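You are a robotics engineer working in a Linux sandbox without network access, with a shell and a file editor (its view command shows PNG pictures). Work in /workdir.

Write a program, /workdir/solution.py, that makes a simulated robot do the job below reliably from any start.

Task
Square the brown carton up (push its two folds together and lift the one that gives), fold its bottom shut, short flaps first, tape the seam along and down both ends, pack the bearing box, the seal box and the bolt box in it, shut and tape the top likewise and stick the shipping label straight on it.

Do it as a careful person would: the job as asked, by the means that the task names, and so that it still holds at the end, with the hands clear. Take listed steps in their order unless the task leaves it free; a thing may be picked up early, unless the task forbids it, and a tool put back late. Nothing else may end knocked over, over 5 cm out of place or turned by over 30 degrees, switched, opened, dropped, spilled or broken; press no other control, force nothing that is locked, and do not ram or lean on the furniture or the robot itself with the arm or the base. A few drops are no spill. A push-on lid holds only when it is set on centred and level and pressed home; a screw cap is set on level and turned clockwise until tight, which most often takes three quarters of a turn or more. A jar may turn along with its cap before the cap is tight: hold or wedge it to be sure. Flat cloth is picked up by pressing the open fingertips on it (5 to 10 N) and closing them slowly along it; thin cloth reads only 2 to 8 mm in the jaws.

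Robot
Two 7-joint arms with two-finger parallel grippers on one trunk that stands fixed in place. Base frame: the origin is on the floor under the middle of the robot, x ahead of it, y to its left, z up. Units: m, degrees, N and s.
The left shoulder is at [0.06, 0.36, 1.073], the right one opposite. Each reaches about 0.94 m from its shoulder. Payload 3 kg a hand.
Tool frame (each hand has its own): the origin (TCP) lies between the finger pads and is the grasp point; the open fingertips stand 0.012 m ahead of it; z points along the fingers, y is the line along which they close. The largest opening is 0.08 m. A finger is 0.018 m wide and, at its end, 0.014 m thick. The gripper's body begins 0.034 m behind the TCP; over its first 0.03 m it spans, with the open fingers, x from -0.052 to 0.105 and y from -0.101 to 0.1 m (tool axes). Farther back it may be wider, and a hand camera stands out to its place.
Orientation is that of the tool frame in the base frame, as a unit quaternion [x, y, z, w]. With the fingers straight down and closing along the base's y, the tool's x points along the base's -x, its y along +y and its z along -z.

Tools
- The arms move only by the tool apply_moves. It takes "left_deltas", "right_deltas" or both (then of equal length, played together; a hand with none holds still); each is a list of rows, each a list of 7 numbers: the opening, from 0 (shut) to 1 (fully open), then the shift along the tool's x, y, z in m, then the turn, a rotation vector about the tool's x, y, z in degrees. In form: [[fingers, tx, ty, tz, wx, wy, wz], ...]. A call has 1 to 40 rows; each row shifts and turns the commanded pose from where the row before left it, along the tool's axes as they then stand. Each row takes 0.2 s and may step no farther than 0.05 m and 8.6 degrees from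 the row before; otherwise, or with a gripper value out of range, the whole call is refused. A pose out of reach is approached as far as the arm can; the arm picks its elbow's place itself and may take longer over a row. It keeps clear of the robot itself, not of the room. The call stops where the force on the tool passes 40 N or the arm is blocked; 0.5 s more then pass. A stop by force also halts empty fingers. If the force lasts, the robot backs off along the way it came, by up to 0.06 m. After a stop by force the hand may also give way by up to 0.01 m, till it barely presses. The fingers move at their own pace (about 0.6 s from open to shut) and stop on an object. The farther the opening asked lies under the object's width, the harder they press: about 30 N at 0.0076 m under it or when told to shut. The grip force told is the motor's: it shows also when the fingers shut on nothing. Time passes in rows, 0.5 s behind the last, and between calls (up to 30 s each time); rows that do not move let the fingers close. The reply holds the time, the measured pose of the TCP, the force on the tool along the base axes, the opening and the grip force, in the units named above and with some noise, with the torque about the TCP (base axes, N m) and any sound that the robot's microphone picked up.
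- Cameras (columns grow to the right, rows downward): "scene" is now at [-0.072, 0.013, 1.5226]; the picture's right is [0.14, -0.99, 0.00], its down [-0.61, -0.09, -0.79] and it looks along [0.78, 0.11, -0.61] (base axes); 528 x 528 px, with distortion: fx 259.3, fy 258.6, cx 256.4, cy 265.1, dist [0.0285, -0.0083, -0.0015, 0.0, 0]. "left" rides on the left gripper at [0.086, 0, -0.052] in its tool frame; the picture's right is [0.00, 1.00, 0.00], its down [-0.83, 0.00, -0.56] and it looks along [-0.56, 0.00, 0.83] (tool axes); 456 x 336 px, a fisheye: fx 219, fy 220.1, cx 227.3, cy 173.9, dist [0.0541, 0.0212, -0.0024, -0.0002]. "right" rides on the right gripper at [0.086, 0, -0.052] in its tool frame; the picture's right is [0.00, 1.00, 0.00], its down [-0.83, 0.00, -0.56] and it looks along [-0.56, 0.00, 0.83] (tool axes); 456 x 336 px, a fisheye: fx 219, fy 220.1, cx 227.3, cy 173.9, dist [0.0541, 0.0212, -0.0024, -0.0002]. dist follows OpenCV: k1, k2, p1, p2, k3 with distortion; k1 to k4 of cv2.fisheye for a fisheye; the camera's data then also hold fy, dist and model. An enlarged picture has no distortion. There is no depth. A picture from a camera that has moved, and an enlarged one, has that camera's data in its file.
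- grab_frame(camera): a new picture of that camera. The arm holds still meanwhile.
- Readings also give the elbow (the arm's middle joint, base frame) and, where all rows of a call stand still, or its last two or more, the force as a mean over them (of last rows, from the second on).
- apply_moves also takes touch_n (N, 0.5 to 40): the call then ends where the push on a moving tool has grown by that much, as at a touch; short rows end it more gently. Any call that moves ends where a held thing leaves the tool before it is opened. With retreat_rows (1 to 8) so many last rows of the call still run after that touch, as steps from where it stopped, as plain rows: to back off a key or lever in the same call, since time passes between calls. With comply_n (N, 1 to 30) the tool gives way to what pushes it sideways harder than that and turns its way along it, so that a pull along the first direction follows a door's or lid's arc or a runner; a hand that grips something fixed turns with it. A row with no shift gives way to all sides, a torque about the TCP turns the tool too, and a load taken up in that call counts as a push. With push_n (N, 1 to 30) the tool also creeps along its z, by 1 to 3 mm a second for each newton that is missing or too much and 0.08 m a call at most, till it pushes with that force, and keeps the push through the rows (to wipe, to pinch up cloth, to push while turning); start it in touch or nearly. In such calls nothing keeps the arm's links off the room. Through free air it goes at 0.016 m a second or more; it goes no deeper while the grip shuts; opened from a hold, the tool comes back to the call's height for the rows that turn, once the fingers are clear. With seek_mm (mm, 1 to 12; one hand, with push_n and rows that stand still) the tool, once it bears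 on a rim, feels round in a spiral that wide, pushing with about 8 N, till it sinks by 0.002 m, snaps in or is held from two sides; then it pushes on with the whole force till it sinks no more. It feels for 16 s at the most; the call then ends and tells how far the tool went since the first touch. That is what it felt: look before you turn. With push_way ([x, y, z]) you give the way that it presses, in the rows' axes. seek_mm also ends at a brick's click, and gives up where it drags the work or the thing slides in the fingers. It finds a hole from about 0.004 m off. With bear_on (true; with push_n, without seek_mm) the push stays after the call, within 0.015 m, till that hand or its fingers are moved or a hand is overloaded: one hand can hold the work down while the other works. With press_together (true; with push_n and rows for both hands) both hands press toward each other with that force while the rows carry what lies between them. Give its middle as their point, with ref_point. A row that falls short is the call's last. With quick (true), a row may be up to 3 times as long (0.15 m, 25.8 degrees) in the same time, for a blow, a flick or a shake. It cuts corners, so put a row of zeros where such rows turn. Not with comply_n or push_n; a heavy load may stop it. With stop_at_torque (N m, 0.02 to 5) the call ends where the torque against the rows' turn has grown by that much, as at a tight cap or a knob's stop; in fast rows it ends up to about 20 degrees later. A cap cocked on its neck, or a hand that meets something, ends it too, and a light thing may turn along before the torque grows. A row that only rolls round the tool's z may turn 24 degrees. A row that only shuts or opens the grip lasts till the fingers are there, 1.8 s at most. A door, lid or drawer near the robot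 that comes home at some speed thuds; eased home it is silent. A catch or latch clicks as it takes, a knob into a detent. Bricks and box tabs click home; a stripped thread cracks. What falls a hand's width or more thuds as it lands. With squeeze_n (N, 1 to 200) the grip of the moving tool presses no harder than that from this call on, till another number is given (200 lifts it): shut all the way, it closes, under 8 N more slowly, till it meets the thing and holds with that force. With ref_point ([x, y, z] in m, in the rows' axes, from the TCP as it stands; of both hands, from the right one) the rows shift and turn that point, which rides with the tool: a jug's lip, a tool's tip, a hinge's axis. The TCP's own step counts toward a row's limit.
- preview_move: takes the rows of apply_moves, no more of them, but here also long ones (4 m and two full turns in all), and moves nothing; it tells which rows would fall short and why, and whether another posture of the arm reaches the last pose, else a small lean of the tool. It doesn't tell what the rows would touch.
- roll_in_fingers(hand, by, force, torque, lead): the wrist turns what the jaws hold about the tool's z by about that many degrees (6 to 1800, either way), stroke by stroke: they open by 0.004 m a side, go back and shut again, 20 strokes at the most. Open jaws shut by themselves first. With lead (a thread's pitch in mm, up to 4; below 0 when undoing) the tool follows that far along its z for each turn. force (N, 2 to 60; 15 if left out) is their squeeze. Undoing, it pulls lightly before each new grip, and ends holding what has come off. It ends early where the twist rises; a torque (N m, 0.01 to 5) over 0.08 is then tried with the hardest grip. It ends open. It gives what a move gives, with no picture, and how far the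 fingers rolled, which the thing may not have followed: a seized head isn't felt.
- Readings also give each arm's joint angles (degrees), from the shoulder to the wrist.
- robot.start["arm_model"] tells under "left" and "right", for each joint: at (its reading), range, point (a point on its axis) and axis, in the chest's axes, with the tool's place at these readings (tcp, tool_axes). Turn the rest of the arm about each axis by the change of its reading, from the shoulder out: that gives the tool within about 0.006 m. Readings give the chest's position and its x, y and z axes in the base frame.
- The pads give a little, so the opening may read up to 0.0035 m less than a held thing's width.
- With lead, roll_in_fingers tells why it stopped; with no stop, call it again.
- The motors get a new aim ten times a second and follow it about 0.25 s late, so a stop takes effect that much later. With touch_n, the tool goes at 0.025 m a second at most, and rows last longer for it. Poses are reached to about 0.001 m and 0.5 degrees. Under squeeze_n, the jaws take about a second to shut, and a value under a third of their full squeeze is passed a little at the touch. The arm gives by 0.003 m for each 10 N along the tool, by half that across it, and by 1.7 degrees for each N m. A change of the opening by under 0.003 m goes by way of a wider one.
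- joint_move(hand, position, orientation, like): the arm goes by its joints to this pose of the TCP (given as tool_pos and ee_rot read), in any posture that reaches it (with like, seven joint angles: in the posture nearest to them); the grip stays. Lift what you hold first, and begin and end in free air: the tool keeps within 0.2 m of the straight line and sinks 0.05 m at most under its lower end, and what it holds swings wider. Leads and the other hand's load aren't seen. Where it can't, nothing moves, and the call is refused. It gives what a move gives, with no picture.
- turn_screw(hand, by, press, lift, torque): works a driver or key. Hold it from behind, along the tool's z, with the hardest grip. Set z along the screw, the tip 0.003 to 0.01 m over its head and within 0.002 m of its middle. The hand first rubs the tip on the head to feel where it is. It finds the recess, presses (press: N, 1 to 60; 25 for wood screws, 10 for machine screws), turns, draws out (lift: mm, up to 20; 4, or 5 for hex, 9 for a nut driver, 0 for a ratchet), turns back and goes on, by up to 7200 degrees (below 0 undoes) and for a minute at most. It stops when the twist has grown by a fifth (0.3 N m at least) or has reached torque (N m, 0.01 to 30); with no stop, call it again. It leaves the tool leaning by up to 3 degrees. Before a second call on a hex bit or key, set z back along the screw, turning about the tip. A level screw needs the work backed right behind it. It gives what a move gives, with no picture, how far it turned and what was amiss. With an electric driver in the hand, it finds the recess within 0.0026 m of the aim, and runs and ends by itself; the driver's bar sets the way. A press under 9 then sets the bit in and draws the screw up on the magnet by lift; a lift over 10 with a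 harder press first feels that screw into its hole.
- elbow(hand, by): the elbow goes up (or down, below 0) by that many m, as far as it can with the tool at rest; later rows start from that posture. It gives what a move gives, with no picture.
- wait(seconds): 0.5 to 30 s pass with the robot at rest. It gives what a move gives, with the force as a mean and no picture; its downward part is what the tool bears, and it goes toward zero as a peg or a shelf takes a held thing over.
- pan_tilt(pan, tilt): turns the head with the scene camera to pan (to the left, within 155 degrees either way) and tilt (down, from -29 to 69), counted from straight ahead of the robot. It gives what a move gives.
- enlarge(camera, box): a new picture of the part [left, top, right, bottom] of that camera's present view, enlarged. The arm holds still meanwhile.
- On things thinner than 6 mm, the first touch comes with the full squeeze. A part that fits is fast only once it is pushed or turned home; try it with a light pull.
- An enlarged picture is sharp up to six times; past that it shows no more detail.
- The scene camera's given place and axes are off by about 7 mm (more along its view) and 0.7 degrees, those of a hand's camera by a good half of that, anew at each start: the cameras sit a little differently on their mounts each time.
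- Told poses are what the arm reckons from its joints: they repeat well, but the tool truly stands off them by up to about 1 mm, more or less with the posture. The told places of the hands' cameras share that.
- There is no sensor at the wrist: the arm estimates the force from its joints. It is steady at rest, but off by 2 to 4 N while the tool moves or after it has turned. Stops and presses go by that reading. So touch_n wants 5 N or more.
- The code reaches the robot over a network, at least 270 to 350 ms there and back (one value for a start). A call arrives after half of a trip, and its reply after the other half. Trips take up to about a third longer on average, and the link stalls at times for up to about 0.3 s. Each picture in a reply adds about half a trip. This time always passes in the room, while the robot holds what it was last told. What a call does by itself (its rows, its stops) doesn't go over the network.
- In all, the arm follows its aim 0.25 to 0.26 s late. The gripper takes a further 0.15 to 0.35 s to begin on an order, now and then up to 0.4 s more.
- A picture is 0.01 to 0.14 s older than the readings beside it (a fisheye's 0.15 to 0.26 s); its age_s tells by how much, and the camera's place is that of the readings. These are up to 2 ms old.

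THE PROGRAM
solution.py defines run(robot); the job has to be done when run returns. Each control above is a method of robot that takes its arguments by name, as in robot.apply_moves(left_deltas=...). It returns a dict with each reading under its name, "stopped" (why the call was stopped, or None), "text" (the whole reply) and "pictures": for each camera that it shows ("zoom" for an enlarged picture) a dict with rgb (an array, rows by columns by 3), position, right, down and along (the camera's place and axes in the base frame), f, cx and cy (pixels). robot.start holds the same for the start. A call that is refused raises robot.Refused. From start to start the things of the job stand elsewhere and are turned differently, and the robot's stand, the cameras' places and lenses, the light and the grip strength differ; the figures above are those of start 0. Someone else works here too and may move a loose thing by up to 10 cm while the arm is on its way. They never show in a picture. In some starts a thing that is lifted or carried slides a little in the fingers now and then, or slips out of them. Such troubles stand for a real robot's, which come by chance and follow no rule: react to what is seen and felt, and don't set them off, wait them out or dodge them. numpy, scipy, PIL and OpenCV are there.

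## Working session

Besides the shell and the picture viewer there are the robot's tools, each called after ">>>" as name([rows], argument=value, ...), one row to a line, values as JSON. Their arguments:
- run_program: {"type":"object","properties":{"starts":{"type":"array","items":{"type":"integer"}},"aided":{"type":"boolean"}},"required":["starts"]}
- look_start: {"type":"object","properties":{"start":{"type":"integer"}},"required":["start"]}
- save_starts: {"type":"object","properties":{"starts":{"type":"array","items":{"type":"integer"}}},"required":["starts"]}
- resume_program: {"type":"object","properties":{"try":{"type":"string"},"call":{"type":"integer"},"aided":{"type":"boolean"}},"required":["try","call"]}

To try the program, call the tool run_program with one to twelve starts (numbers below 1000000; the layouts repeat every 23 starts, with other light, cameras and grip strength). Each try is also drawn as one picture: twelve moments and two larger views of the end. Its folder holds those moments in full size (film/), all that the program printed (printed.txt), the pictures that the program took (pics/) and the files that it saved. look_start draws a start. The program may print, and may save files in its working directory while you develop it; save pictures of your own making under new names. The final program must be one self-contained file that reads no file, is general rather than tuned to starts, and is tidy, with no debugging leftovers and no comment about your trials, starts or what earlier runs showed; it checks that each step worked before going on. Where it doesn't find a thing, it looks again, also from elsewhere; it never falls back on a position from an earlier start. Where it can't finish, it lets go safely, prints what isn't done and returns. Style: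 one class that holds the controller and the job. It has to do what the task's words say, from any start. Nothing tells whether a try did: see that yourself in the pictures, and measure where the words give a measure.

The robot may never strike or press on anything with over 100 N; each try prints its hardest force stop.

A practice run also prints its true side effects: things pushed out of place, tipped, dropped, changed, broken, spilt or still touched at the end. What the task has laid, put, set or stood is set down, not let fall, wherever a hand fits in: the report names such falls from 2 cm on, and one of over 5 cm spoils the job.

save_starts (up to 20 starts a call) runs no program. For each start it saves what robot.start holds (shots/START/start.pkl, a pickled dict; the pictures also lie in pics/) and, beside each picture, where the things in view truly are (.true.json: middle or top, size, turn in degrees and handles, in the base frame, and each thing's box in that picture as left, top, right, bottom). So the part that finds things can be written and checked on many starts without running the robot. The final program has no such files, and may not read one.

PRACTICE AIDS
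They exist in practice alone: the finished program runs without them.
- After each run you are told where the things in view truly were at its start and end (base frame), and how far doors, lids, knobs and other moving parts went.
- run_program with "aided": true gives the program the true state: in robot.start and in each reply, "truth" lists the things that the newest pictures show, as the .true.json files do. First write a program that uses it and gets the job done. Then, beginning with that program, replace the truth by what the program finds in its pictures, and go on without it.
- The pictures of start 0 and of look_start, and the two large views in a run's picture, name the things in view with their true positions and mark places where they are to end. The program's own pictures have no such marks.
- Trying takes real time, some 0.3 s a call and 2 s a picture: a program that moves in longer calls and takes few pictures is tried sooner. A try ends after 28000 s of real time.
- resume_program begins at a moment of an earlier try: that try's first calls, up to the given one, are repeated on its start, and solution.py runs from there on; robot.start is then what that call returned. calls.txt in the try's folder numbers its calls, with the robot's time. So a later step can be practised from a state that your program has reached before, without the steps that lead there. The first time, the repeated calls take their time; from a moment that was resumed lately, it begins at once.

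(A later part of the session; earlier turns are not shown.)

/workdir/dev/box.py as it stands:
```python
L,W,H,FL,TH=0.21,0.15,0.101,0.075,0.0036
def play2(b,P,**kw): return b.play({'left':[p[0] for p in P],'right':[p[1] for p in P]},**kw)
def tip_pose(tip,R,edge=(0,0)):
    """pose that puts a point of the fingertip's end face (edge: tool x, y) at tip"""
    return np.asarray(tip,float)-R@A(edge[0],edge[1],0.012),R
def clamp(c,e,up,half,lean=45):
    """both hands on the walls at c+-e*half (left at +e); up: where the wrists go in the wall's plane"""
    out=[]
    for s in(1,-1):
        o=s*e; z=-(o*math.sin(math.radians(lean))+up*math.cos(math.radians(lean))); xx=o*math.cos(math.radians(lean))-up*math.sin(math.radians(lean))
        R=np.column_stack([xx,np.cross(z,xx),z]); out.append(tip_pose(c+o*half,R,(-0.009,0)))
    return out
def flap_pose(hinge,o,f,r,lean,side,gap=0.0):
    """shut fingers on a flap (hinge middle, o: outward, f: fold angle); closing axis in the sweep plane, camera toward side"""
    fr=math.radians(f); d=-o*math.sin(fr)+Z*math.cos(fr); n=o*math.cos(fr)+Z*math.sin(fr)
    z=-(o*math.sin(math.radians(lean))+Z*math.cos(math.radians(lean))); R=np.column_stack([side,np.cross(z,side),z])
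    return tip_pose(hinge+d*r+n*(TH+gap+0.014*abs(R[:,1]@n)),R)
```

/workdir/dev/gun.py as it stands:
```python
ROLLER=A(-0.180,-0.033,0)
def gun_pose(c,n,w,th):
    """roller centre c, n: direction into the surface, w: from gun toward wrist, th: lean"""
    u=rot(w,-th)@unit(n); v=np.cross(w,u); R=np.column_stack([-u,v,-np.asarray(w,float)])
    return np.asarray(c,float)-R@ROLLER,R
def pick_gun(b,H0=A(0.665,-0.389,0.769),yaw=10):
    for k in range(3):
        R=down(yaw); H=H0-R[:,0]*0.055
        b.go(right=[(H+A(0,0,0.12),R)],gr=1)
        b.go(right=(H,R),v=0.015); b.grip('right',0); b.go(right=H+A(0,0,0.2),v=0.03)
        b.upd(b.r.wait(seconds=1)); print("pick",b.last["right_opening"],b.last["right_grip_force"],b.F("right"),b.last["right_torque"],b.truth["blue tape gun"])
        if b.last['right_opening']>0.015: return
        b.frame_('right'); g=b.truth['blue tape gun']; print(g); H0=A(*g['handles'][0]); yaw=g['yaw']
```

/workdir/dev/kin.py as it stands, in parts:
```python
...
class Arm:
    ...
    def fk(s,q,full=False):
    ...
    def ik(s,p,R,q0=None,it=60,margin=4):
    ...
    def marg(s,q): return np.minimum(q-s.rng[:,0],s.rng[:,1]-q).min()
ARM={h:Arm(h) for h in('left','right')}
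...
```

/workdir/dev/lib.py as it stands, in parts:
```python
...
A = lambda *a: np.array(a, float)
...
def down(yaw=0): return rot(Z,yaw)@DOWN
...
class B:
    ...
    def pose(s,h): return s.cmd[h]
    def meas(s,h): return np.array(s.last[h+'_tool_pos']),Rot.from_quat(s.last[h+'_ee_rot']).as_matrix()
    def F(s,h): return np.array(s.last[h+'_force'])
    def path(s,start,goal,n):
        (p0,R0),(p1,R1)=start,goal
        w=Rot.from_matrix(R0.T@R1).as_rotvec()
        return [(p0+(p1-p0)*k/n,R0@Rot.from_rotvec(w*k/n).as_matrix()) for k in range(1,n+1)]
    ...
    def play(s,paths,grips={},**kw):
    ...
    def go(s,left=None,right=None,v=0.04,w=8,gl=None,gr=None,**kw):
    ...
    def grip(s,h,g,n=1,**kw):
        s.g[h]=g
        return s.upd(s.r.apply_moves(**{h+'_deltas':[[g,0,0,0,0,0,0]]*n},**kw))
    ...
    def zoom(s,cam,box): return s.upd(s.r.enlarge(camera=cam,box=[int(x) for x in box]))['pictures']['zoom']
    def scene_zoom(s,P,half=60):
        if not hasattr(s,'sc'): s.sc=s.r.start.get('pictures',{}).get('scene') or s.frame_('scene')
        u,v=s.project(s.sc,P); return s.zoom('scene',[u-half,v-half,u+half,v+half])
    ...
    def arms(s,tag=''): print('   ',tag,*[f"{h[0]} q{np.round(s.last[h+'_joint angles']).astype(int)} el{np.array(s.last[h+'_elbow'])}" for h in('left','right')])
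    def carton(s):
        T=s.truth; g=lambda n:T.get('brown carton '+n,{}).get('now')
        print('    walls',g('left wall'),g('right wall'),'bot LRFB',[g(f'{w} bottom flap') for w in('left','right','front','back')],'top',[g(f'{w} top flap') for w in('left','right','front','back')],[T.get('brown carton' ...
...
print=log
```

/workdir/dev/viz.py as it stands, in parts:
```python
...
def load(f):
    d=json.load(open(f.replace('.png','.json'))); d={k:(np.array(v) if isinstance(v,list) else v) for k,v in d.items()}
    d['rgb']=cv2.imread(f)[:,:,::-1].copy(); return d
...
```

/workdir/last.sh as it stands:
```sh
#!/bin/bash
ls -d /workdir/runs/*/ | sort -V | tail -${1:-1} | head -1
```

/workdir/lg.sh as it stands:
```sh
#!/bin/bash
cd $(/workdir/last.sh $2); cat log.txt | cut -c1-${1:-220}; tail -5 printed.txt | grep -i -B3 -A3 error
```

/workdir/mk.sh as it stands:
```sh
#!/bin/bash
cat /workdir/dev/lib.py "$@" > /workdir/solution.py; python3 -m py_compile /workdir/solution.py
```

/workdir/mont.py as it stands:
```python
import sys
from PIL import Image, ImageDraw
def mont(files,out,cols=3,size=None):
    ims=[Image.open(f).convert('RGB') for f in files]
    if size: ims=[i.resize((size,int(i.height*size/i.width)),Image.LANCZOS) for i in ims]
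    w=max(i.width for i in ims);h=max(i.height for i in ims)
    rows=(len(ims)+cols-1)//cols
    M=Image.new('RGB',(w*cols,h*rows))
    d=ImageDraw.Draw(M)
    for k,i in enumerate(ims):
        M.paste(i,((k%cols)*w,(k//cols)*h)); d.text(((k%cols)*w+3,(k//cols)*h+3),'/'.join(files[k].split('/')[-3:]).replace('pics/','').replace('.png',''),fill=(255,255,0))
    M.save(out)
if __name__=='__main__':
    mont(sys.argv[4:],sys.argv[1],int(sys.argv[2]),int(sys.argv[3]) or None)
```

View /tmp/m.png

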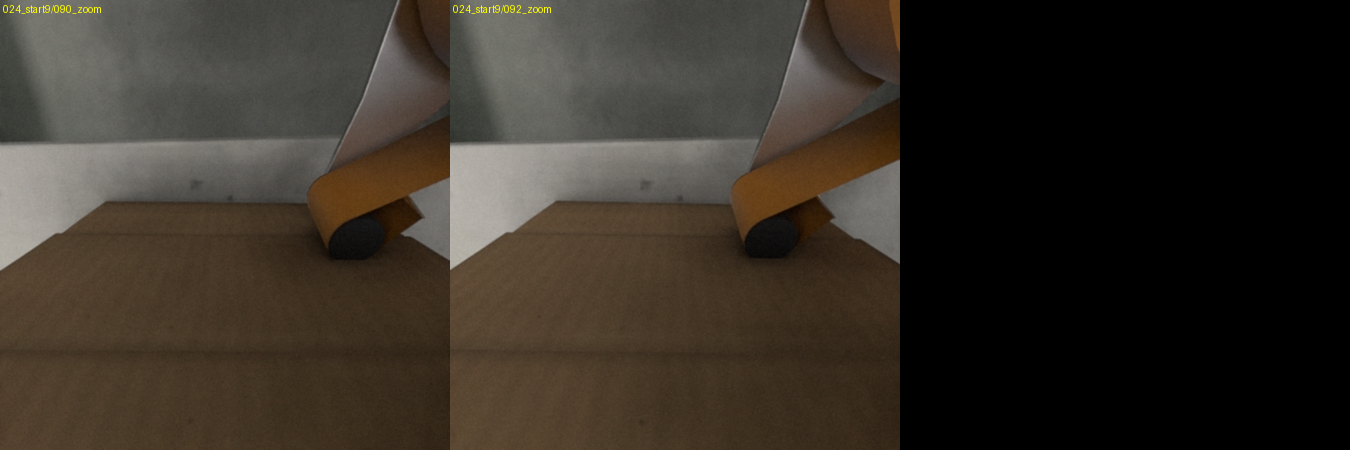

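```bash
cd /workdir; cat > dev/e12.py <<'E'
def run(robot):
    b=B(robot); c=A(0.658,-0.038,0.866)
    b.go(left=b.pose('left')[0]+Z*0.12,v=0.02)
    b.go(left=clamp(c+Z*0.12,Y,Z,L/2+0.03)[0]); b.go(left=clamp(c,Y,Z,L/2+0.02)[0]); b.go(left=clamp(c,Y,Z,L/2+TH+0.001)[0],v=0.005)
    R=down(10); Hh=A(0.665,-0.389,0.769)-R[:,0]*0.055
    b.go(right=[(Hh+A(0,0,0.12),R)],gr=1); b.go(right=(Hh,R),v=0.015)
    for g in(0,0.15,0.08,0.02,0.005):
        b.grip('right',g,3); print(g,b.last['right_grip_force'],b.last['right_opening'])
    b.grip('right',0,3,squeeze_n=100); print('sq100',b.last['right_grip_force'],b.last['right_opening'])
    b.grip('right',0.02,3); print(b.last['right_grip_force'],b.last['right_opening'])
    b.go(right=Hh+A(0,0,0.15),v=0.02)
    S=A(0.61,-0.038-0.1086-0.012,0.866); t=X; n=Y
    gp=lambda s,d,th:gun_pose(S+t*s+n*d,n,Z,th)
    b.go(right=[A(0.6,-0.42,0.92),(gp(0,-0.06,0)[0]+Z*0.05,gp(0,0,0)[1]),gp(0,-0.03,0)],v=0.02,w=5); b.arms(); print(b.truth['blue tape gun'],b.meas('right')[0])
    cur=A(0,-0.03,0)
    def to(s,d,th,k=5,pic=False):
        nonlocal cur
        b.play({'right':[gp(*(cur+(A(s,d,th)-cur)*i/k)) for i in range(1,k+1)]}); cur=A(s,d,th)
        p,R=b.meas('right'); e=p+R@ROLLER-(S+t*s+n*d)
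        print((round(s,4),round(d,4),th),'roller err t,n,z',np.round(A(e@t,e@n,e[2])*1000,1),'F',np.round([b.F('right')@t,b.F('right')@n],1),'Tz',b.last['right_torque'][2],b.last['right_opening'],b.truth['blue tape gun']['yaw'],b.truth['blue tape gun']['tilt'])
        if pic: b.scene_zoom(S+t*(s-0.03)+n*d,30)
    to(0,-0.004,0); to(0,0.004,0); to(0,0.012,0); to(0,0.02,0,pic=True)
    to(0.015,0.02,0); to(0.04,0.02,0); to(0.07,0.02,0,pic=True); to(0.08,0,0); to(0.09,-0.02,0,pic=True); to(0.1,-0.05,0,pic=True); b.carton(); b.zoom('right',[60,0,396,336])
E
./mk.sh dev/box.py dev/gun.py dev/e12.py
```

```text
(no output)
```

>>> resume_program(try="023_start9", call=51, aided=true)

```text
start 9: the program ran to its end; ended at 207 s after 31 calls; force stops 0; side effects: pk gun is still touched; picture: runs/025_start9/film.png
truly, at the start (base frame, m): bearing box middle [0.65, 0.34, 0.752], turned -93.0 degrees; brown carton inside top [0.685, 0.06, 0.818], turned -90.0 degrees; seal box middle [0.66, 0.24, 0.75], turned -86.0 degrees; bolt box middle [0.91, 0.175, 0.757], turned -93.0 degrees; shipping label middle [0.815, 0.335, 0.815], turned -90.0 degrees; brown carton back bottom flap middle [0.641, -0.09, 0.751], turned to 0.0 degrees (shut 90.0, open 0.0); brown carton right bottom flap middle [0.645, -0.12, 0.744], turned to -0.0 degrees (shut 90.0, open 0.0); brown carton front bottom flap middle [0.641, 0.06, 0.742], turned to 0.0 degrees (shut 90.0, open 0.0); brown carton left bottom flap middle [0.645, 0.09, 0.748], turned to 0.0 degrees (shut 90.0, open 0.0); brown carton back wall middle [0.73, -0.09, 0.751], turned to 178.0 degrees (shut 90.0, open 0.0); brown carton left wall middle [0.73, 0.09, 0.748], turned to 2.0 degrees (shut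 90.0, open 0.0); brown carton back top flap middle [0.819, -0.09, 0.751], turned to 0.0 degrees (shut 90.0, open 0.0); brown carton front top flap middle [0.819, 0.06, 0.742], turned to 0.0 degrees (shut 90.0, open 0.0); brown carton left top flap middle [0.815, 0.09, 0.748], turned to 0.0 degrees (shut 90.0, open 0.0); blue tape gun middle [0.754, -0.356, 0.769], turned 10.0 degrees
truly, at the end (base frame, m): brown carton middle [0.592, -0.04, 0.866], turned -85.0 degrees; bearing box middle [0.65, 0.34, 0.752], turned -93.0 degrees; brown carton inside top [0.669, -0.033, 0.911], turned -85.0 degrees; seal box middle [0.66, 0.24, 0.75], turned -86.0 degrees; bolt box middle [0.91, 0.175, 0.757], turned -93.0 degrees; shipping label middle [0.815, 0.335, 0.815], turned -90.0 degrees; brown carton left wall middle [0.66, 0.068, 0.866], turned to 85.9 degrees (shut 90.0, open 0.0); blue tape gun middle [0.66, -0.351, 0.865], turned 90.0 degrees; brown carton left bottom flap middle [0.66, 0.036, 0.933], turned to 58.3 degrees (shut 90.0, open 0.0); brown carton left top flap middle [0.66, 0.068, 0.782], turned to 0.0 degrees (shut 90.0, open 0.0); brown carton back wall middle [0.746, -0.036, 0.866], turned to 94.1 degrees (shut 90.0, open 0.0); brown carton front top flap middle [0.593, -0.04, 0.778], turned to 0.8 degrees (shut 90.0, open 0.0); brown carton front bottom flap middle [0.591, -0.04, 0.955], turned to -2.0 degrees (shut 90.0, open 0.0); brown carton back top flap middle [0.745, -0.036, 0.778], turned to 0.9 degrees (shut 90.0, open 0.0); brown carton back bottom flap middle [0.747, -0.036, 0.955], turned to -2.1 degrees (shut 90.0, open 0.0); brown carton right bottom flap middle [0.678, -0.112, 0.933], turned to 58.7 degrees (shut 90.0, open 0.0)
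truly, parts that move: brown carton back bottom flap turns from 90 (shut) to 0 (open) degrees: 0 at the start, -6.4 to 0 on the way, -2.1 at the end; brown carton right bottom flap turns from 90 (shut) to 0 (open) degrees: -0 at the start, -0 to 92.3 on the way, 58.7 at the end; brown carton front bottom flap turns from 90 (shut) to 0 (open) degrees: 0 at the start, -6.2 to 1.5 on the way, -2 at the end; brown carton left bottom flap turns from 90 (shut) to 0 (open) degrees: 0 at the start, 0 to 92.1 on the way, 58.3 at the end; brown carton back wall turns from 90 (shut) to 0 (open) degrees: 178 at the start, 90 to 178 on the way, 94.1 at the end; brown carton left wall turns from 90 (shut) to 0 (open) degrees: 2 at the start, 2 to 90 on the way, 85.9 at the end; brown carton back top flap turns from 90 (shut) to 0 (open) degrees: 0 at the start, 0 to 1 on the way, 0.9 at the end; brown carton front top flap turns from 90 (shut) to 0 (open) degrees: 0 at the start, 0 to 1.1 on the way, 0.8 at the end
```

```bash
cd /workdir; ./lg.sh 300; python3 mont.py /tmp/m.png 3 450 $(ls $(./last.sh)pics/*zoom.png | tail -5)
```

```text
0 27.4 0.022
0.15 26.7 0.022
0.08 27.1 0.022
0.02 26.4 0.022
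0.005 26.7 0.022
sq100 26.8 0.022
27.1 0.022
     l q[-35  54  57 113   5  25 -89] el[0.3311 0.4638 1.2221] r q[-32  17  30 134 -15  32 -80] el[ 0.2179 -0.4099  1.355 ]
{'name': 'blue tape gun', 'centre': [0.561, -0.33, 0.866], 'size': [0.307, 0.125, 0.058], 'yaw': 90.0, 'tilt': 0, 'foot_top_z': [0.837, 0.896], 'handles': [[0.577, -0.423, 0.867]]} [ 0.5775 -0.3678  0.8664]
(0, -0.004, 0) roller err t,n,z [ 0.4  0.2 -0.2] F [-0.7  0.1] Tz -0.03 0.022 90.0 0
(0, 0.004, 0) roller err t,n,z [ 1.9 -0.8  0.1] F [ 1.2 -3.3] Tz -0.1 0.022 90.0 0
(0, 0.012, 0) roller err t,n,z [ 3.5 -4.5  0.7] F [-0.3 -8.3] Tz -0.44 0.022 89.0 0
(0, 0.02, 0) roller err t,n,z [ 6.8 -7.3  1. ] F [  1.3 -15.9] Tz -0.69 0.0226 86.0 1
(0.015, 0.02, 0) roller err t,n,z [ 4.8 -7.1  0.4] F [ -2.2 -13.8] Tz -0.46 0.0226 86.0 0
(0.04, 0.02, 0) roller err t,n,z [ 4.1 -7.4  0.2] F [ -1.8 -12.2] Tz -0.43 0.0226 87.0 1
(0.07, 0.02, 0) roller err t,n,z [ 4.2 -7.1 -1.3] F [  0.2 -13.6] Tz -0.44 0.0226 87.0 1
(0.08, 0, 0) roller err t,n,z [ 0.6  0.4 -0.4] F [-2.3  1.1] Tz -0.06 0.022 90.0 2
(0.09, -0.02, 0) roller err t,n,z [ 1.1 -0.4  0.4] F [-0.6  2.5] Tz -0.05 0.022 90.0 2
(0.1, -0.05, 0) roller err t,n,z [ 0.4 -0.3  0.1] F [ 0.4 -0.2] Tz -0.06 0.022 90.0 2
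    walls 85.9 85.9 bot LRFB [58.3, 58.7, -2.0, -2.1] top [0.0, 0.0, 0.8, 0.9] [[0.592, -0.04, 0.866], -85.0, 90]
```

View /tmp/m.png

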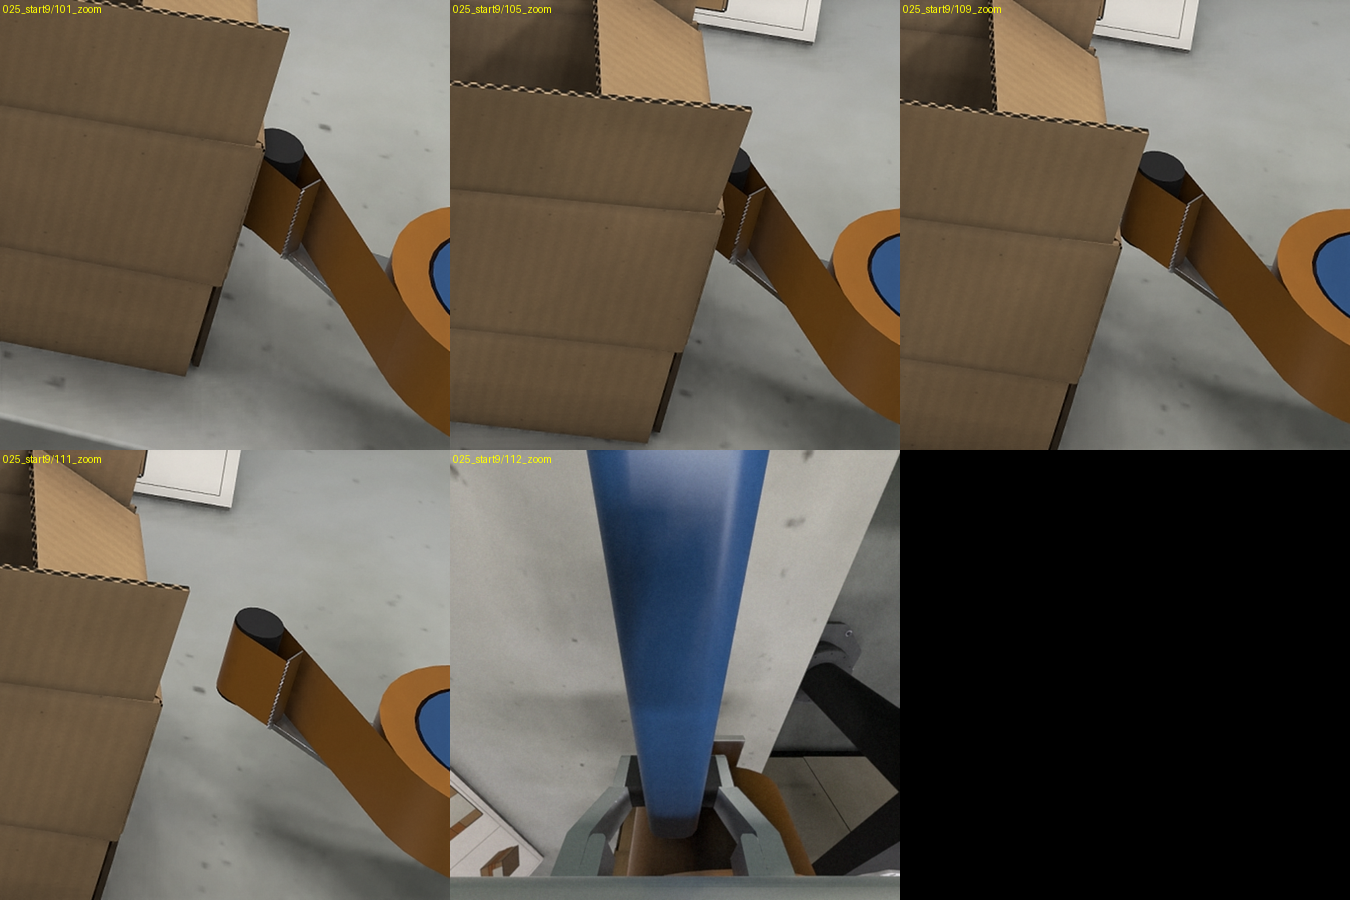

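```bash
cd /workdir
sed -n 62,70p runs/025*/calls.txt; cat > dev/e13.py <<'E'
def run(robot):
    b=B(robot); c=A(0.658,-0.038,0.866); b.g['right']=0
    S=A(0.61,-0.038-0.1086-0.012,0.866); t=X; n=Y
    gp=lambda s,d,th:gun_pose(S+t*s+n*d,n,Z,th)
    cur=A(0,-0.03,0)
    def to(s,d,th,k=5,pic=False):
        nonlocal cur
        k=max(k,int(abs(th-cur[2])/5)+1)
        b.play({'right':[gp(*(cur+(A(s,d,th)-cur)*i/k)) for i in range(1,k+1)]}); cur=A(s,d,th)
        p,R=b.meas('right'); e=p+R@ROLLER-(S+t*s+n*d)
        print((round(s,4),round(d,4),th),'roller err t,n,z',np.round(A(e@t,e@n,e[2])*1000,1),'F',np.round([b.F('right')@t,b.F('right')@n],1),'Tz',b.last['right_torque'][2],b.last['right_opening'],b.truth['blue tape gun']['yaw'],b.truth['blue tape gun']['tilt'])
        if pic: b.scene_zoom(S+t*(s-0.03)+n*d,30)
    for th in(-40,25,38,47,53):
        to(0.015,-0.03,th); to(0.015,-0.003,th); to(0.015,0.016,th,pic=True); to(0.04,0.016,th); to(0.05,-0.03,th,pic=True)
    b.carton()
E
./mk.sh dev/box.py dev/gun.py dev/e13.py
```

```text
62 172.7 s apply_moves
63 174.3 s apply_moves
64 175.7 s apply_moves
65 178.4 s apply_moves
66 184.5 s apply_moves
67 186.4 s apply_moves
68 188.3 s apply_moves
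69 190.1 s apply_moves
70 192.0 s apply_moves
```

>>> resume_program(try="025_start9", call=66, aided=true)

```text
start 9: the program ran to its end; ended at 241 s after 36 calls; force stops 0; side effects: pk gun is still touched; picture: runs/026_start9/film.png
truly, at the start (base frame, m): bearing box middle [0.65, 0.34, 0.752], turned -93.0 degrees; brown carton inside top [0.685, 0.06, 0.818], turned -90.0 degrees; seal box middle [0.66, 0.24, 0.75], turned -86.0 degrees; bolt box middle [0.91, 0.175, 0.757], turned -93.0 degrees; shipping label middle [0.815, 0.335, 0.815], turned -90.0 degrees; brown carton back bottom flap middle [0.641, -0.09, 0.751], turned to 0.0 degrees (shut 90.0, open 0.0); brown carton right bottom flap middle [0.645, -0.12, 0.744], turned to -0.0 degrees (shut 90.0, open 0.0); brown carton front bottom flap middle [0.641, 0.06, 0.742], turned to 0.0 degrees (shut 90.0, open 0.0); brown carton left bottom flap middle [0.645, 0.09, 0.748], turned to 0.0 degrees (shut 90.0, open 0.0); brown carton back wall middle [0.73, -0.09, 0.751], turned to 178.0 degrees (shut 90.0, open 0.0); brown carton left wall middle [0.73, 0.09, 0.748], turned to 2.0 degrees (shut 90.0, open 0.0); brown carton back top flap middle [0.819, -0.09, 0.751], turned to 0.0 degrees (shut 90.0, open 0.0); brown carton front top flap middle [0.819, 0.06, 0.742], turned to 0.0 degrees (shut 90.0, open 0.0); brown carton left top flap middle [0.815, 0.09, 0.748], turned to 0.0 degrees (shut 90.0, open 0.0); blue tape gun middle [0.754, -0.356, 0.769], turned 10.0 degrees
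truly, at the end (base frame, m): brown carton middle [0.621, -0.063, 0.866], turned -72.0 degrees; bearing box middle [0.65, 0.34, 0.752], turned -93.0 degrees; brown carton inside top [0.694, -0.039, 0.911], turned -72.0 degrees; seal box middle [0.66, 0.24, 0.75], turned -86.0 degrees; bolt box middle [0.91, 0.175, 0.757], turned -93.0 degrees; shipping label middle [0.815, 0.335, 0.815], turned -90.0 degrees; brown carton left wall middle [0.663, 0.057, 0.866], turned to 85.9 degrees (shut 90.0, open 0.0); blue tape gun middle [0.513, -0.237, 0.852], turned 37.0 degrees; brown carton left top flap middle [0.663, 0.057, 0.782], turned to 0.0 degrees (shut 90.0, open 0.0); brown carton left bottom flap middle [0.67, 0.026, 0.934], turned to 57.9 degrees (shut 90.0, open 0.0); brown carton back wall middle [0.77, -0.025, 0.866], turned to 94.1 degrees (shut 90.0, open 0.0); brown carton front top flap middle [0.621, -0.064, 0.778], turned to -0.9 degrees (shut 90.0, open 0.0); brown carton front bottom flap middle [0.62, -0.064, 0.955], turned to -1.9 degrees (shut 90.0, open 0.0); brown carton back top flap middle [0.77, -0.026, 0.778], turned to 0.7 degrees (shut 90.0, open 0.0); brown carton back bottom flap middle [0.772, -0.025, 0.955], turned to -2.0 degrees (shut 90.0, open 0.0); brown carton right bottom flap middle [0.721, -0.114, 0.933], turned to 58.4 degrees (shut 90.0, open 0.0)
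truly, parts that move: brown carton back bottom flap turns from 90 (shut) to 0 (open) degrees: 0 at the start, -9.1 to 0 on the way, -2 at the end; brown carton right bottom flap turns from 90 (shut) to 0 (open) degrees: -0 at the start, -0 to 92.3 on the way, 58.4 at the end; brown carton front bottom flap turns from 90 (shut) to 0 (open) degrees: 0 at the start, -8.8 to 1.5 on the way, -1.9 at the end; brown carton left bottom flap turns from 90 (shut) to 0 (open) degrees: 0 at the start, 0 to 92.1 on the way, 57.9 at the end; brown carton back wall turns from 90 (shut) to 0 (open) degrees: 178 at the start, 87.4 to 178 on the way, 94.1 at the end; brown carton left wall turns from 90 (shut) to 0 (open) degrees: 2 at the start, 2 to 92.6 on the way, 85.9 at the end; brown carton back top flap turns from 90 (shut) to 0 (open) degrees: 0 at the start, 0 to 0.7 on the way, 0.7 at the end; brown carton front top flap turns from 90 (shut) to 0 (open) degrees: 0 at the start, -1.1 to 1.1 on the way, -0.9 at the end
```

```bash
cd /workdir; ./lg.sh 300; python3 mont.py /tmp/m.png 5 380 $(ls $(./last.sh)pics/*zoom.png | tail -10)
```

```text
(0.015, -0.03, -40) roller err t,n,z [-0.1  1.2 -1.4] F [0.1 0.4] Tz 0.11 0.022 130.0 1
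(0.015, -0.003, -40) roller err t,n,z [-1.6 -0.4 -2.1] F [2.  0.1] Tz -0.03 0.022 130.0 1
(0.015, 0.016, -40) roller err t,n,z [-4.7 -6.  -1.1] F [ 1.3 -8.7] Tz 0.79 0.0226 134.0 1
(0.04, 0.016, -40) roller err t,n,z [-4.7 -5.6 -1.7] F [ 1.7 -6. ] Tz 0.7 0.0226 134.0 2
(0.05, -0.03, -40) roller err t,n,z [-2.3 -0.5 -1.5] F [2.3 0.8] Tz -0.02 0.022 130.0 6
(0.015, -0.03, 25) roller err t,n,z [-2.5 -0.7 -1.4] F [0.3 1.9] Tz 0.0 0.022 66.0 6
(0.015, -0.003, 25) roller err t,n,z [-2.4  0.4 -0.8] F [1.2 0.6] Tz -0.1 0.022 66.0 7
(0.015, 0.016, 25) roller err t,n,z [ 2.1 -6.6 -0.7] F [-1.6 -7.3] Tz -0.74 0.0223 62.0 8
(0.04, 0.016, 25) roller err t,n,z [ 0.5 -5.6 -1.9] F [ 0.6 -5.5] Tz -0.81 0.0226 62.0 10
(0.05, -0.03, 25) roller err t,n,z [-2.8  0.1 -0.9] F [ 0.4 -0.2] Tz 0.04 0.022 65.0 13
(0.015, -0.03, 38) roller err t,n,z [-3.4 -0.1 -1.3] F [ 1.3 -1. ] Tz -0.02 0.022 53.0 13
(0.015, -0.003, 38) roller err t,n,z [-2.6  0.4 -1. ] F [-0.2 -0.6] Tz 0.01 0.022 53.0 13
(0.015, 0.016, 38) roller err t,n,z [ 1.6 -6.5 -0.4] F [ 0.2 -3.7] Tz -0.67 0.0223 49.0 15
(0.04, 0.016, 38) roller err t,n,z [ 0.6 -4.8 -1.5] F [ 1.2 -4.1] Tz -0.51 0.0223 50.0 19
(0.05, -0.03, 38) roller err t,n,z [-1.9  0.2 -0.8] F [-1.1  1.7] Tz -0.01 0.022 52.0 19
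(0.015, -0.03, 47) roller err t,n,z [-2.6  0.6 -1.3] F [ 0.9 -0.6] Tz 0.04 0.022 43.0 19
(0.015, -0.003, 47) roller err t,n,z [-2.2  0.6 -0.7] F [-2.3 -0.2] Tz 0.14 0.022 43.0 19
(0.015, 0.016, 47) roller err t,n,z [ 0.1 -6.3 -1.3] F [ 0.1 -3.8] Tz -0.7 0.022 42.0 19
(0.04, 0.016, 47) roller err t,n,z [-1.7 -5.5 -2.3] F [-2.7 -5.5] Tz -0.44 0.022 42.0 19
(0.05, -0.03, 47) roller err t,n,z [-2.7  1.1 -0.8] F [-0.6  2.7] Tz -0.07 0.022 43.0 19
(0.015, -0.03, 53) roller err t,n,z [-3.   0.8 -1.2] F [-0.1  0.2] Tz -0.08 0.022 37.0 19
(0.015, -0.003, 53) roller err t,n,z [-2.5 -0.2 -0.8] F [-1.8  1.5] Tz -0.06 0.022 37.0 19
(0.015, 0.016, 53) roller err t,n,z [-1.  -8.  -1.6] F [-0.4 -5.3] Tz -0.9 0.022 35.0 19
(0.04, 0.016, 53) roller err t,n,z [-0.5 -9.5 -3.8] F [-2.  -7.1] Tz -1.09 0.022 34.0 19
(0.05, -0.03, 53) roller err t,n,z [-2.1  0.1 -1. ] F [-0.2 -0.6] Tz 0.04 0.022 37.0 19
    walls 85.9 86.7 bot LRFB [57.9, 58.4, -1.9, -2.0] top [0.0, None, -0.9, 0.7] [[0.621, -0.063, 0.866], -72.0, 90]
```

View /tmp/m.png

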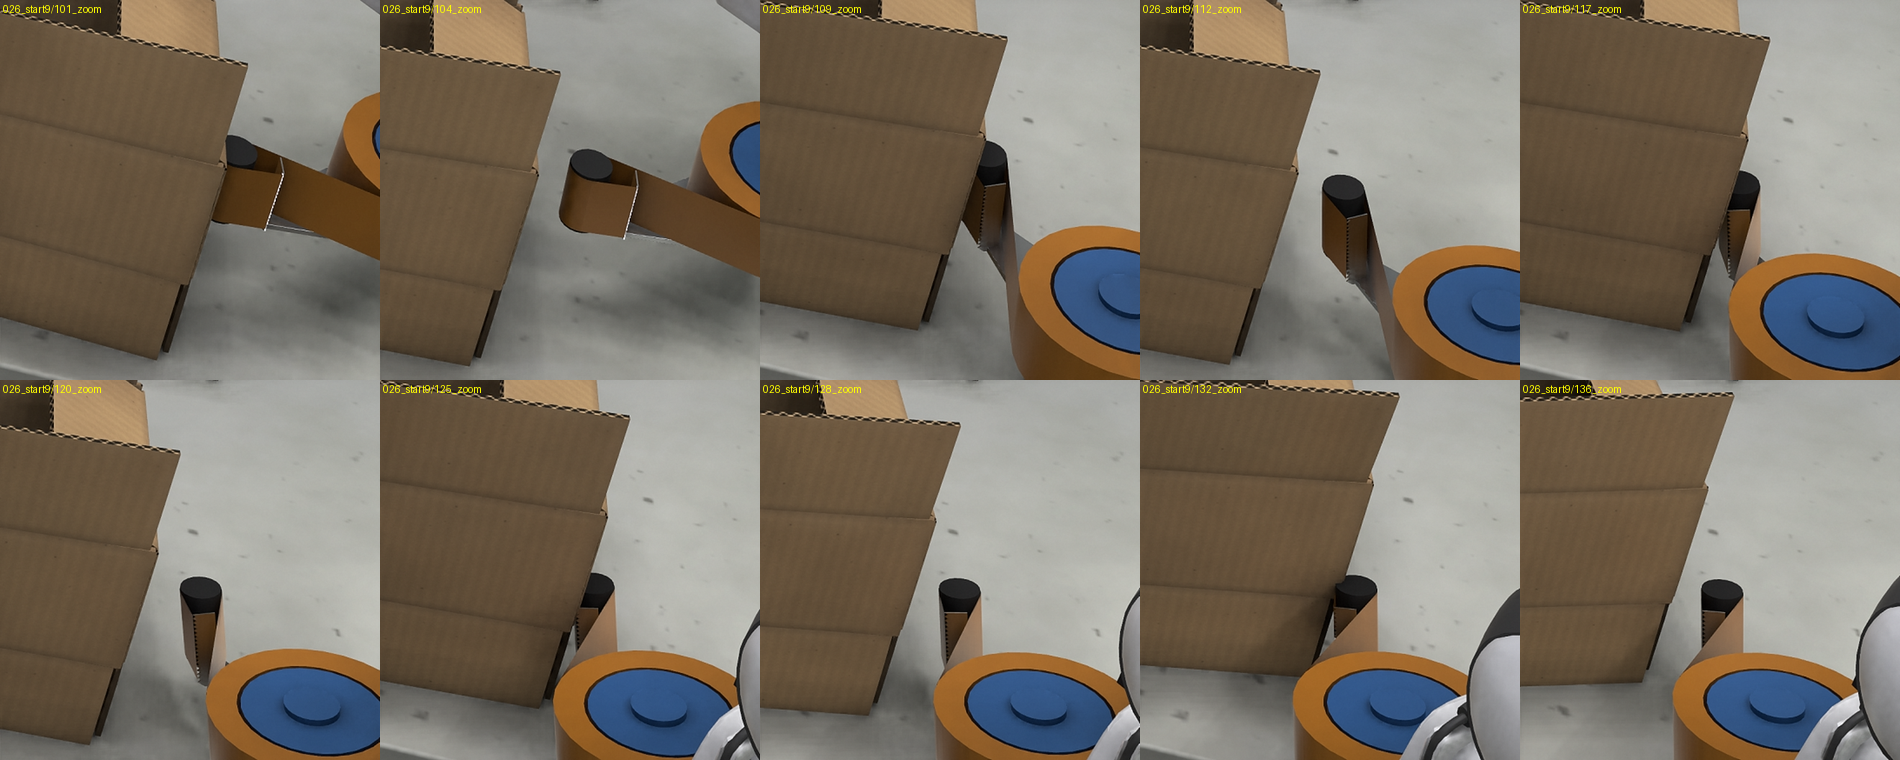

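```bash
cd /workdir
cat > dev/dry.py <<'E'
"""kinematic stand-in for the robot: min-norm tracking + clearances"""
import sys; sys.path.insert(0,'/workdir/dev')
import numpy as np, pickle
from scipy.spatial.transform import Rotation as Rot
from kin import ARM
HS=('left','right')
def step(arm,q,p,R,its=5):
    for i in range(its):
        a,B,Pt,Ax=arm.fk(q,True)
        e=np.r_[p-a,0.3*Rot.from_matrix(R@B.T).as_rotvec()]
        if np.linalg.norm(e)<2e-5: break
        J=np.vstack([np.cross(Ax,a-Pt).T,0.3*Ax.T]); w=np.ones(7)
        for k in range(3):
            d=np.degrees((J*w).T@np.linalg.solve((J*w)@J.T+1e-4*np.eye(6),e))
            bad=((q+d<arm.rng[:,0])|(q+d>arm.rng[:,1]))&(w>0)
            if not bad.any(): break
            w[bad]=0
        q=np.clip(q+d,arm.rng[:,0],arm.rng[:,1])
    a,B=arm.fk(q)
    return q,np.linalg.norm(p-a)+0.1*Rot.from_matrix(R@B.T).magnitude()
def balls(arm,q):
    p,R,P,Ax=arm.fk(q,True); out=[]
    seg=lambda a,b,r,n:[(*(a+(b-a)*k/(n-1)),r) for k in range(n)]
    out+=seg(P[0],P[2],0.07,4)+seg(P[3],P[4],0.065,7)+[(*P[3],0.09),(*P[6],0.055)]+seg(p-R[:,2]*0.13,p-R[:,2]*0.25,0.05,3)
    out+=seg(p+R@[0,-0.075,-0.065],p+R@[0,0.075,-0.065],0.033,5)+[(*(p+R@[0.09,0,-0.068]),0.024),(*(p+R@[-0.04,0,-0.064]),0.022)]
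    return np.array(out)
class Refused(Exception): pass
class Dry:
    Refused=Refused
    def __init__(s,q=None,start=9):
        st=pickle.load(open(f'/workdir/shots/{start}/start.pkl','rb'))
        s.q={h:np.array(q[h] if q else st[h+'_joint angles'],float) for h in HS}; s.g={h:1 for h in HS}; s.t=0
        s.cmd={h:ARM[h].fk(s.q[h]) for h in HS}; s.reset(); s.start=dict(s.reply(),arm_model=st['arm_model'])
    def reset(s): s.st=dict(lm=999,rm=999,lj=0,rj=0,lq4=999,rq4=999,ely=0,gap=9,err=0,lq6=999,rq6=999)
    def note(s):
        st=s.st
        for h in HS:
            a=ARM[h]; m=np.minimum(s.q[h]-a.rng[:,0],a.rng[:,1]-s.q[h])
            if m.min()<st[h[0]+'m']: st[h[0]+'m']=m.min(); st[h[0]+'j']=m.argmin()+1
            st[h[0]+'q4']=min(st[h[0]+'q4'],s.q[h][3]); st[h[0]+'q6']=min(st[h[0]+'q6'],s.q[h][5])
        st['ely']=max(st['ely'],ARM['left'].fk(s.q['left'],True)[2][3][1])
        a,b=[balls(ARM[h],s.q[h]) for h in HS]
        st['gap']=min(st['gap'],(np.linalg.norm(a[:,None,:3]-b[None,:,:3],axis=2)-a[:,None,3]-b[None,:,3]).min())
    def report(s,tag=''):
        t=s.st; o=f"{tag:14s} marg L{t['lm']:.0f}(j{t['lj']}) R{t['rm']:.0f}(j{t['rj']}) q4 {t['lq4']:.0f}/{t['rq4']:.0f} q6 {t['lq6']:.0f}/{t['rq6']:.0f} ely {t['ely']:.2f} gap {t['gap']*1000:.0f} err {t['err']*1000:.0f} | "+' '.join(str(np.round(s.q[h]).astype(int).tolist()).replace(' ','') for h in HS); s.reset(); return o
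    def reply(s):
        r={'t':s.t,'stopped':None,'text':''}
        for h in HS:
            p,R,P,_=ARM[h].fk(s.q[h],True)
            r.update({h+'_tool_pos':p.tolist(),h+'_ee_rot':Rot.from_matrix(R).as_quat().tolist(),h+'_force':[0,0,0],h+'_torque':[0,0,0],h+'_opening':max(0.022,0.08*s.g[h]),h+'_grip_force':0,h+'_joint angles':s.q[h].tolist(),h+'_elbow':P[3].tolist()})
        return r
    def apply_moves(s,left_deltas=None,right_deltas=None,**kw):
        rows={h:d for h,d in zip(HS,(left_deltas,right_deltas)) if d}
        for i in range(len(next(iter(rows.values())))):
            for h,d in rows.items():
                r=d[i]; assert np.linalg.norm(r[1:4])<=0.0501 and np.linalg.norm(r[4:])<=8.61,('row too long',h,i,r)
                p,R=s.cmd[h]; s.cmd[h]=(p+R@r[1:4],R@Rot.from_rotvec(r[4:],degrees=True).as_matrix()); s.g[h]=r[0]
                s.q[h],e=step(ARM[h],s.q[h],*s.cmd[h]); s.st['err']=max(s.st['err'],e)
            s.note(); s.t+=0.2
        s.t+=0.9; return s.reply()
    def wait(s,seconds): s.t+=seconds; return s.reply()
    def elbow(s,hand,by):
        arm=ARM[hand]; z=lambda q:arm.fk(q,True)[2][3][2]; q=s.q[hand]; goal=z(q)+by
        for k in range(150):
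            a,B,Pt,Ax=arm.fk(q,True); n=np.linalg.svd(np.vstack([np.cross(Ax,a-Pt).T,Ax.T]))[2][-1]*2
            if (z(q+n)-z(q))*by<0: n=-n
            q2,e=step(arm,q+n,*s.cmd[hand])
            if (z(q2)-z(q))*np.sign(by)<2e-5 or e>1e-3 or arm.marg(q2)<2: break
            q=q2
            if (z(q)-goal)*by>=0: break
        s.q[hand]=q; s.note(); return s.reply()
E
cat > dev/p3.py <<'E'
import sys; sys.path.insert(0,'/workdir/dev')
from lib import *; from kin import *; from dry import *
from builtins import print
exec(open('/workdir/dev/gun.py').read())
arm=ARM['right']
def tape_path(c,psi,top,f0,f1):
    h=A(math.cos(math.radians(psi)),math.sin(math.radians(psi)),0); t=np.cross(Z,h); w=-h
    K=A([-0.14,top-0.05,f0],[-0.12,top-0.05,f0],[-0.12,top,f0],[-0.11,top+0.012,f0-10],[0,top+0.012,0],[0.11,top+0.012,-30],[0.12,top,-40],[0.12,top-0.06,f1],[0.13,top-0.06,f1+20],[0.16,top-0.04,f1+20])
    K=np.vstack([np.linspace(a,b,4)[:-1] for a,b in zip(K,K[1:])])
    return [gun_pose(A(*c,0)+t*s+Z*z,-Z,w,f) for s,z,f in K]
for c in((0.62,-0.1),(0.62,0.0),(0.67,-0.1),(0.67,0)):
  for psi in(45,60,75,90):
    for top in(0.852,0.92):
        P=tape_path(c,psi,top,45,-60); best=None
        for q0 in([-24,57,37,80,88,49,80],[-40,50,70,90,60,49,80],[10,40,0,100,100,60,80],[-60,70,80,100,40,40,80]):
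            q,e,a=arm.ik(*P[0],q0,60)
            if e>0.002: continue
            Q=[]; E=0
            for p,R in P: q,e=step(arm,q,p,R,8); E=max(E,e); Q.append(q)
            Q=np.array(Q); sc=min(min(arm.marg(x) for x in Q),Q[:,3].min()-35)-E*5000
            if best is None or sc>best[0]: best=(sc,Q)
        print(c,psi,top,'-' if best is None else (round(best[0]),np.round(best[1][0]).astype(int).tolist(),np.round(best[1][21]).astype(int).tolist()))
E
python3 dev/p3.py
```

```text
(0.62, -0.1) 45 0.852 (-162, [-38, 57, 42, 93, 101, 45, 68], [-40, 93, 69, 140, 155, 57, -137])
(0.62, -0.1) 45 0.92 (-291, [-45, 54, 53, 96, 97, 38, 72], [-120, -7, 162, 145, 162, 61, -49])
(0.62, -0.1) 60 0.852 (8, [-21, 64, 29, 72, 87, 56, 88], [-19, 28, 55, 153, 153, 71, -75])
(0.62, -0.1) 60 0.92 (2, [-23, 56, 31, 76, 87, 55, 92], [-23, 2, 67, 157, 162, 68, -55])
(0.62, -0.1) 75 0.852 (-19, [-1, 87, 8, 24, 88, 74, 112], [-1, 13, 27, 160, 130, 80, -57])
(0.62, -0.1) 75 0.92 (7, [-3, 72, 10, 42, 88, 73, 110], [-2, -5, 33, 164, 134, 78, -43])
(0.62, -0.1) 90 0.852 -
(0.62, -0.1) 90 0.92 -
(0.62, 0.0) 45 0.852 (-511, [-35, 63, 52, 91, 107, 35, 58], [-109, -26, 158, 128, 164, 59, -42])
(0.62, 0.0) 45 0.92 (-247, [-40, 59, 59, 93, 105, 29, 61], [161, -69, -108, 130, 163, 64, -117])
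(0.62, 0.0) 60 0.852 (0, [-15, 66, 35, 70, 90, 47, 85], [-4, 36, 52, 140, 163, 66, -82])
(0.62, 0.0) 60 0.92 (-48, [-18, 59, 38, 74, 89, 45, 89], [-30, 59, 77, 139, 163, 51, -109])
(0.62, 0.0) 75 0.852 -
(0.62, 0.0) 75 0.92 (-4, [5, 79, 11, 31, 88, 65, 114], [6, 5, 38, 152, 146, 68, -49])
(0.62, 0.0) 90 0.852 -
(0.62, 0.0) 90 0.92 -
(0.67, -0.1) 45 0.852 (-433, [-33, 64, 43, 79, 93, 42, 76], [-122, -23, 156, 138, 157, 73, -44])
(0.67, -0.1) 45 0.92 (-193, [-35, 57, 44, 83, 94, 40, 80], [-35, 60, 72, 137, 157, 56, -105])
(0.67, -0.1) 60 0.852 (13, [-11, 74, 19, 49, 89, 60, 99], [-6, 24, 41, 147, 151, 70, -67])
(0.67, -0.1) 60 0.92 (9, [-13, 65, 21, 56, 88, 58, 102], [-14, 9, 52, 149, 155, 64, -56])
(0.67, -0.1) 75 0.852 -
(0.67, -0.1) 75 0.92 -
(0.67, -0.1) 90 0.852 -
(0.67, -0.1) 90 0.92 -
(0.67, 0) 45 0.852 (-251, [-27, 67, 47, 77, 101, 35, 68], [-21, 91, 73, 120, 161, 56, -133])
(0.67, 0) 45 0.92 (-432, [-29, 60, 50, 80, 101, 31, 72], [124, 56, -77, 115, 159, 28, 26])
(0.67, 0) 60 0.852 (3, [-3, 76, 22, 45, 90, 52, 98], [8, 31, 38, 134, 161, 65, -71])
(0.67, 0) 60 0.92 (0, [-6, 68, 25, 53, 88, 50, 100], [-4, 23, 52, 135, 163, 57, -69])
(0.67, 0) 75 0.852 -
(0.67, 0) 75 0.92 -
(0.67, 0) 90 0.852 -
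(0.67, 0) 90 0.92 -
```

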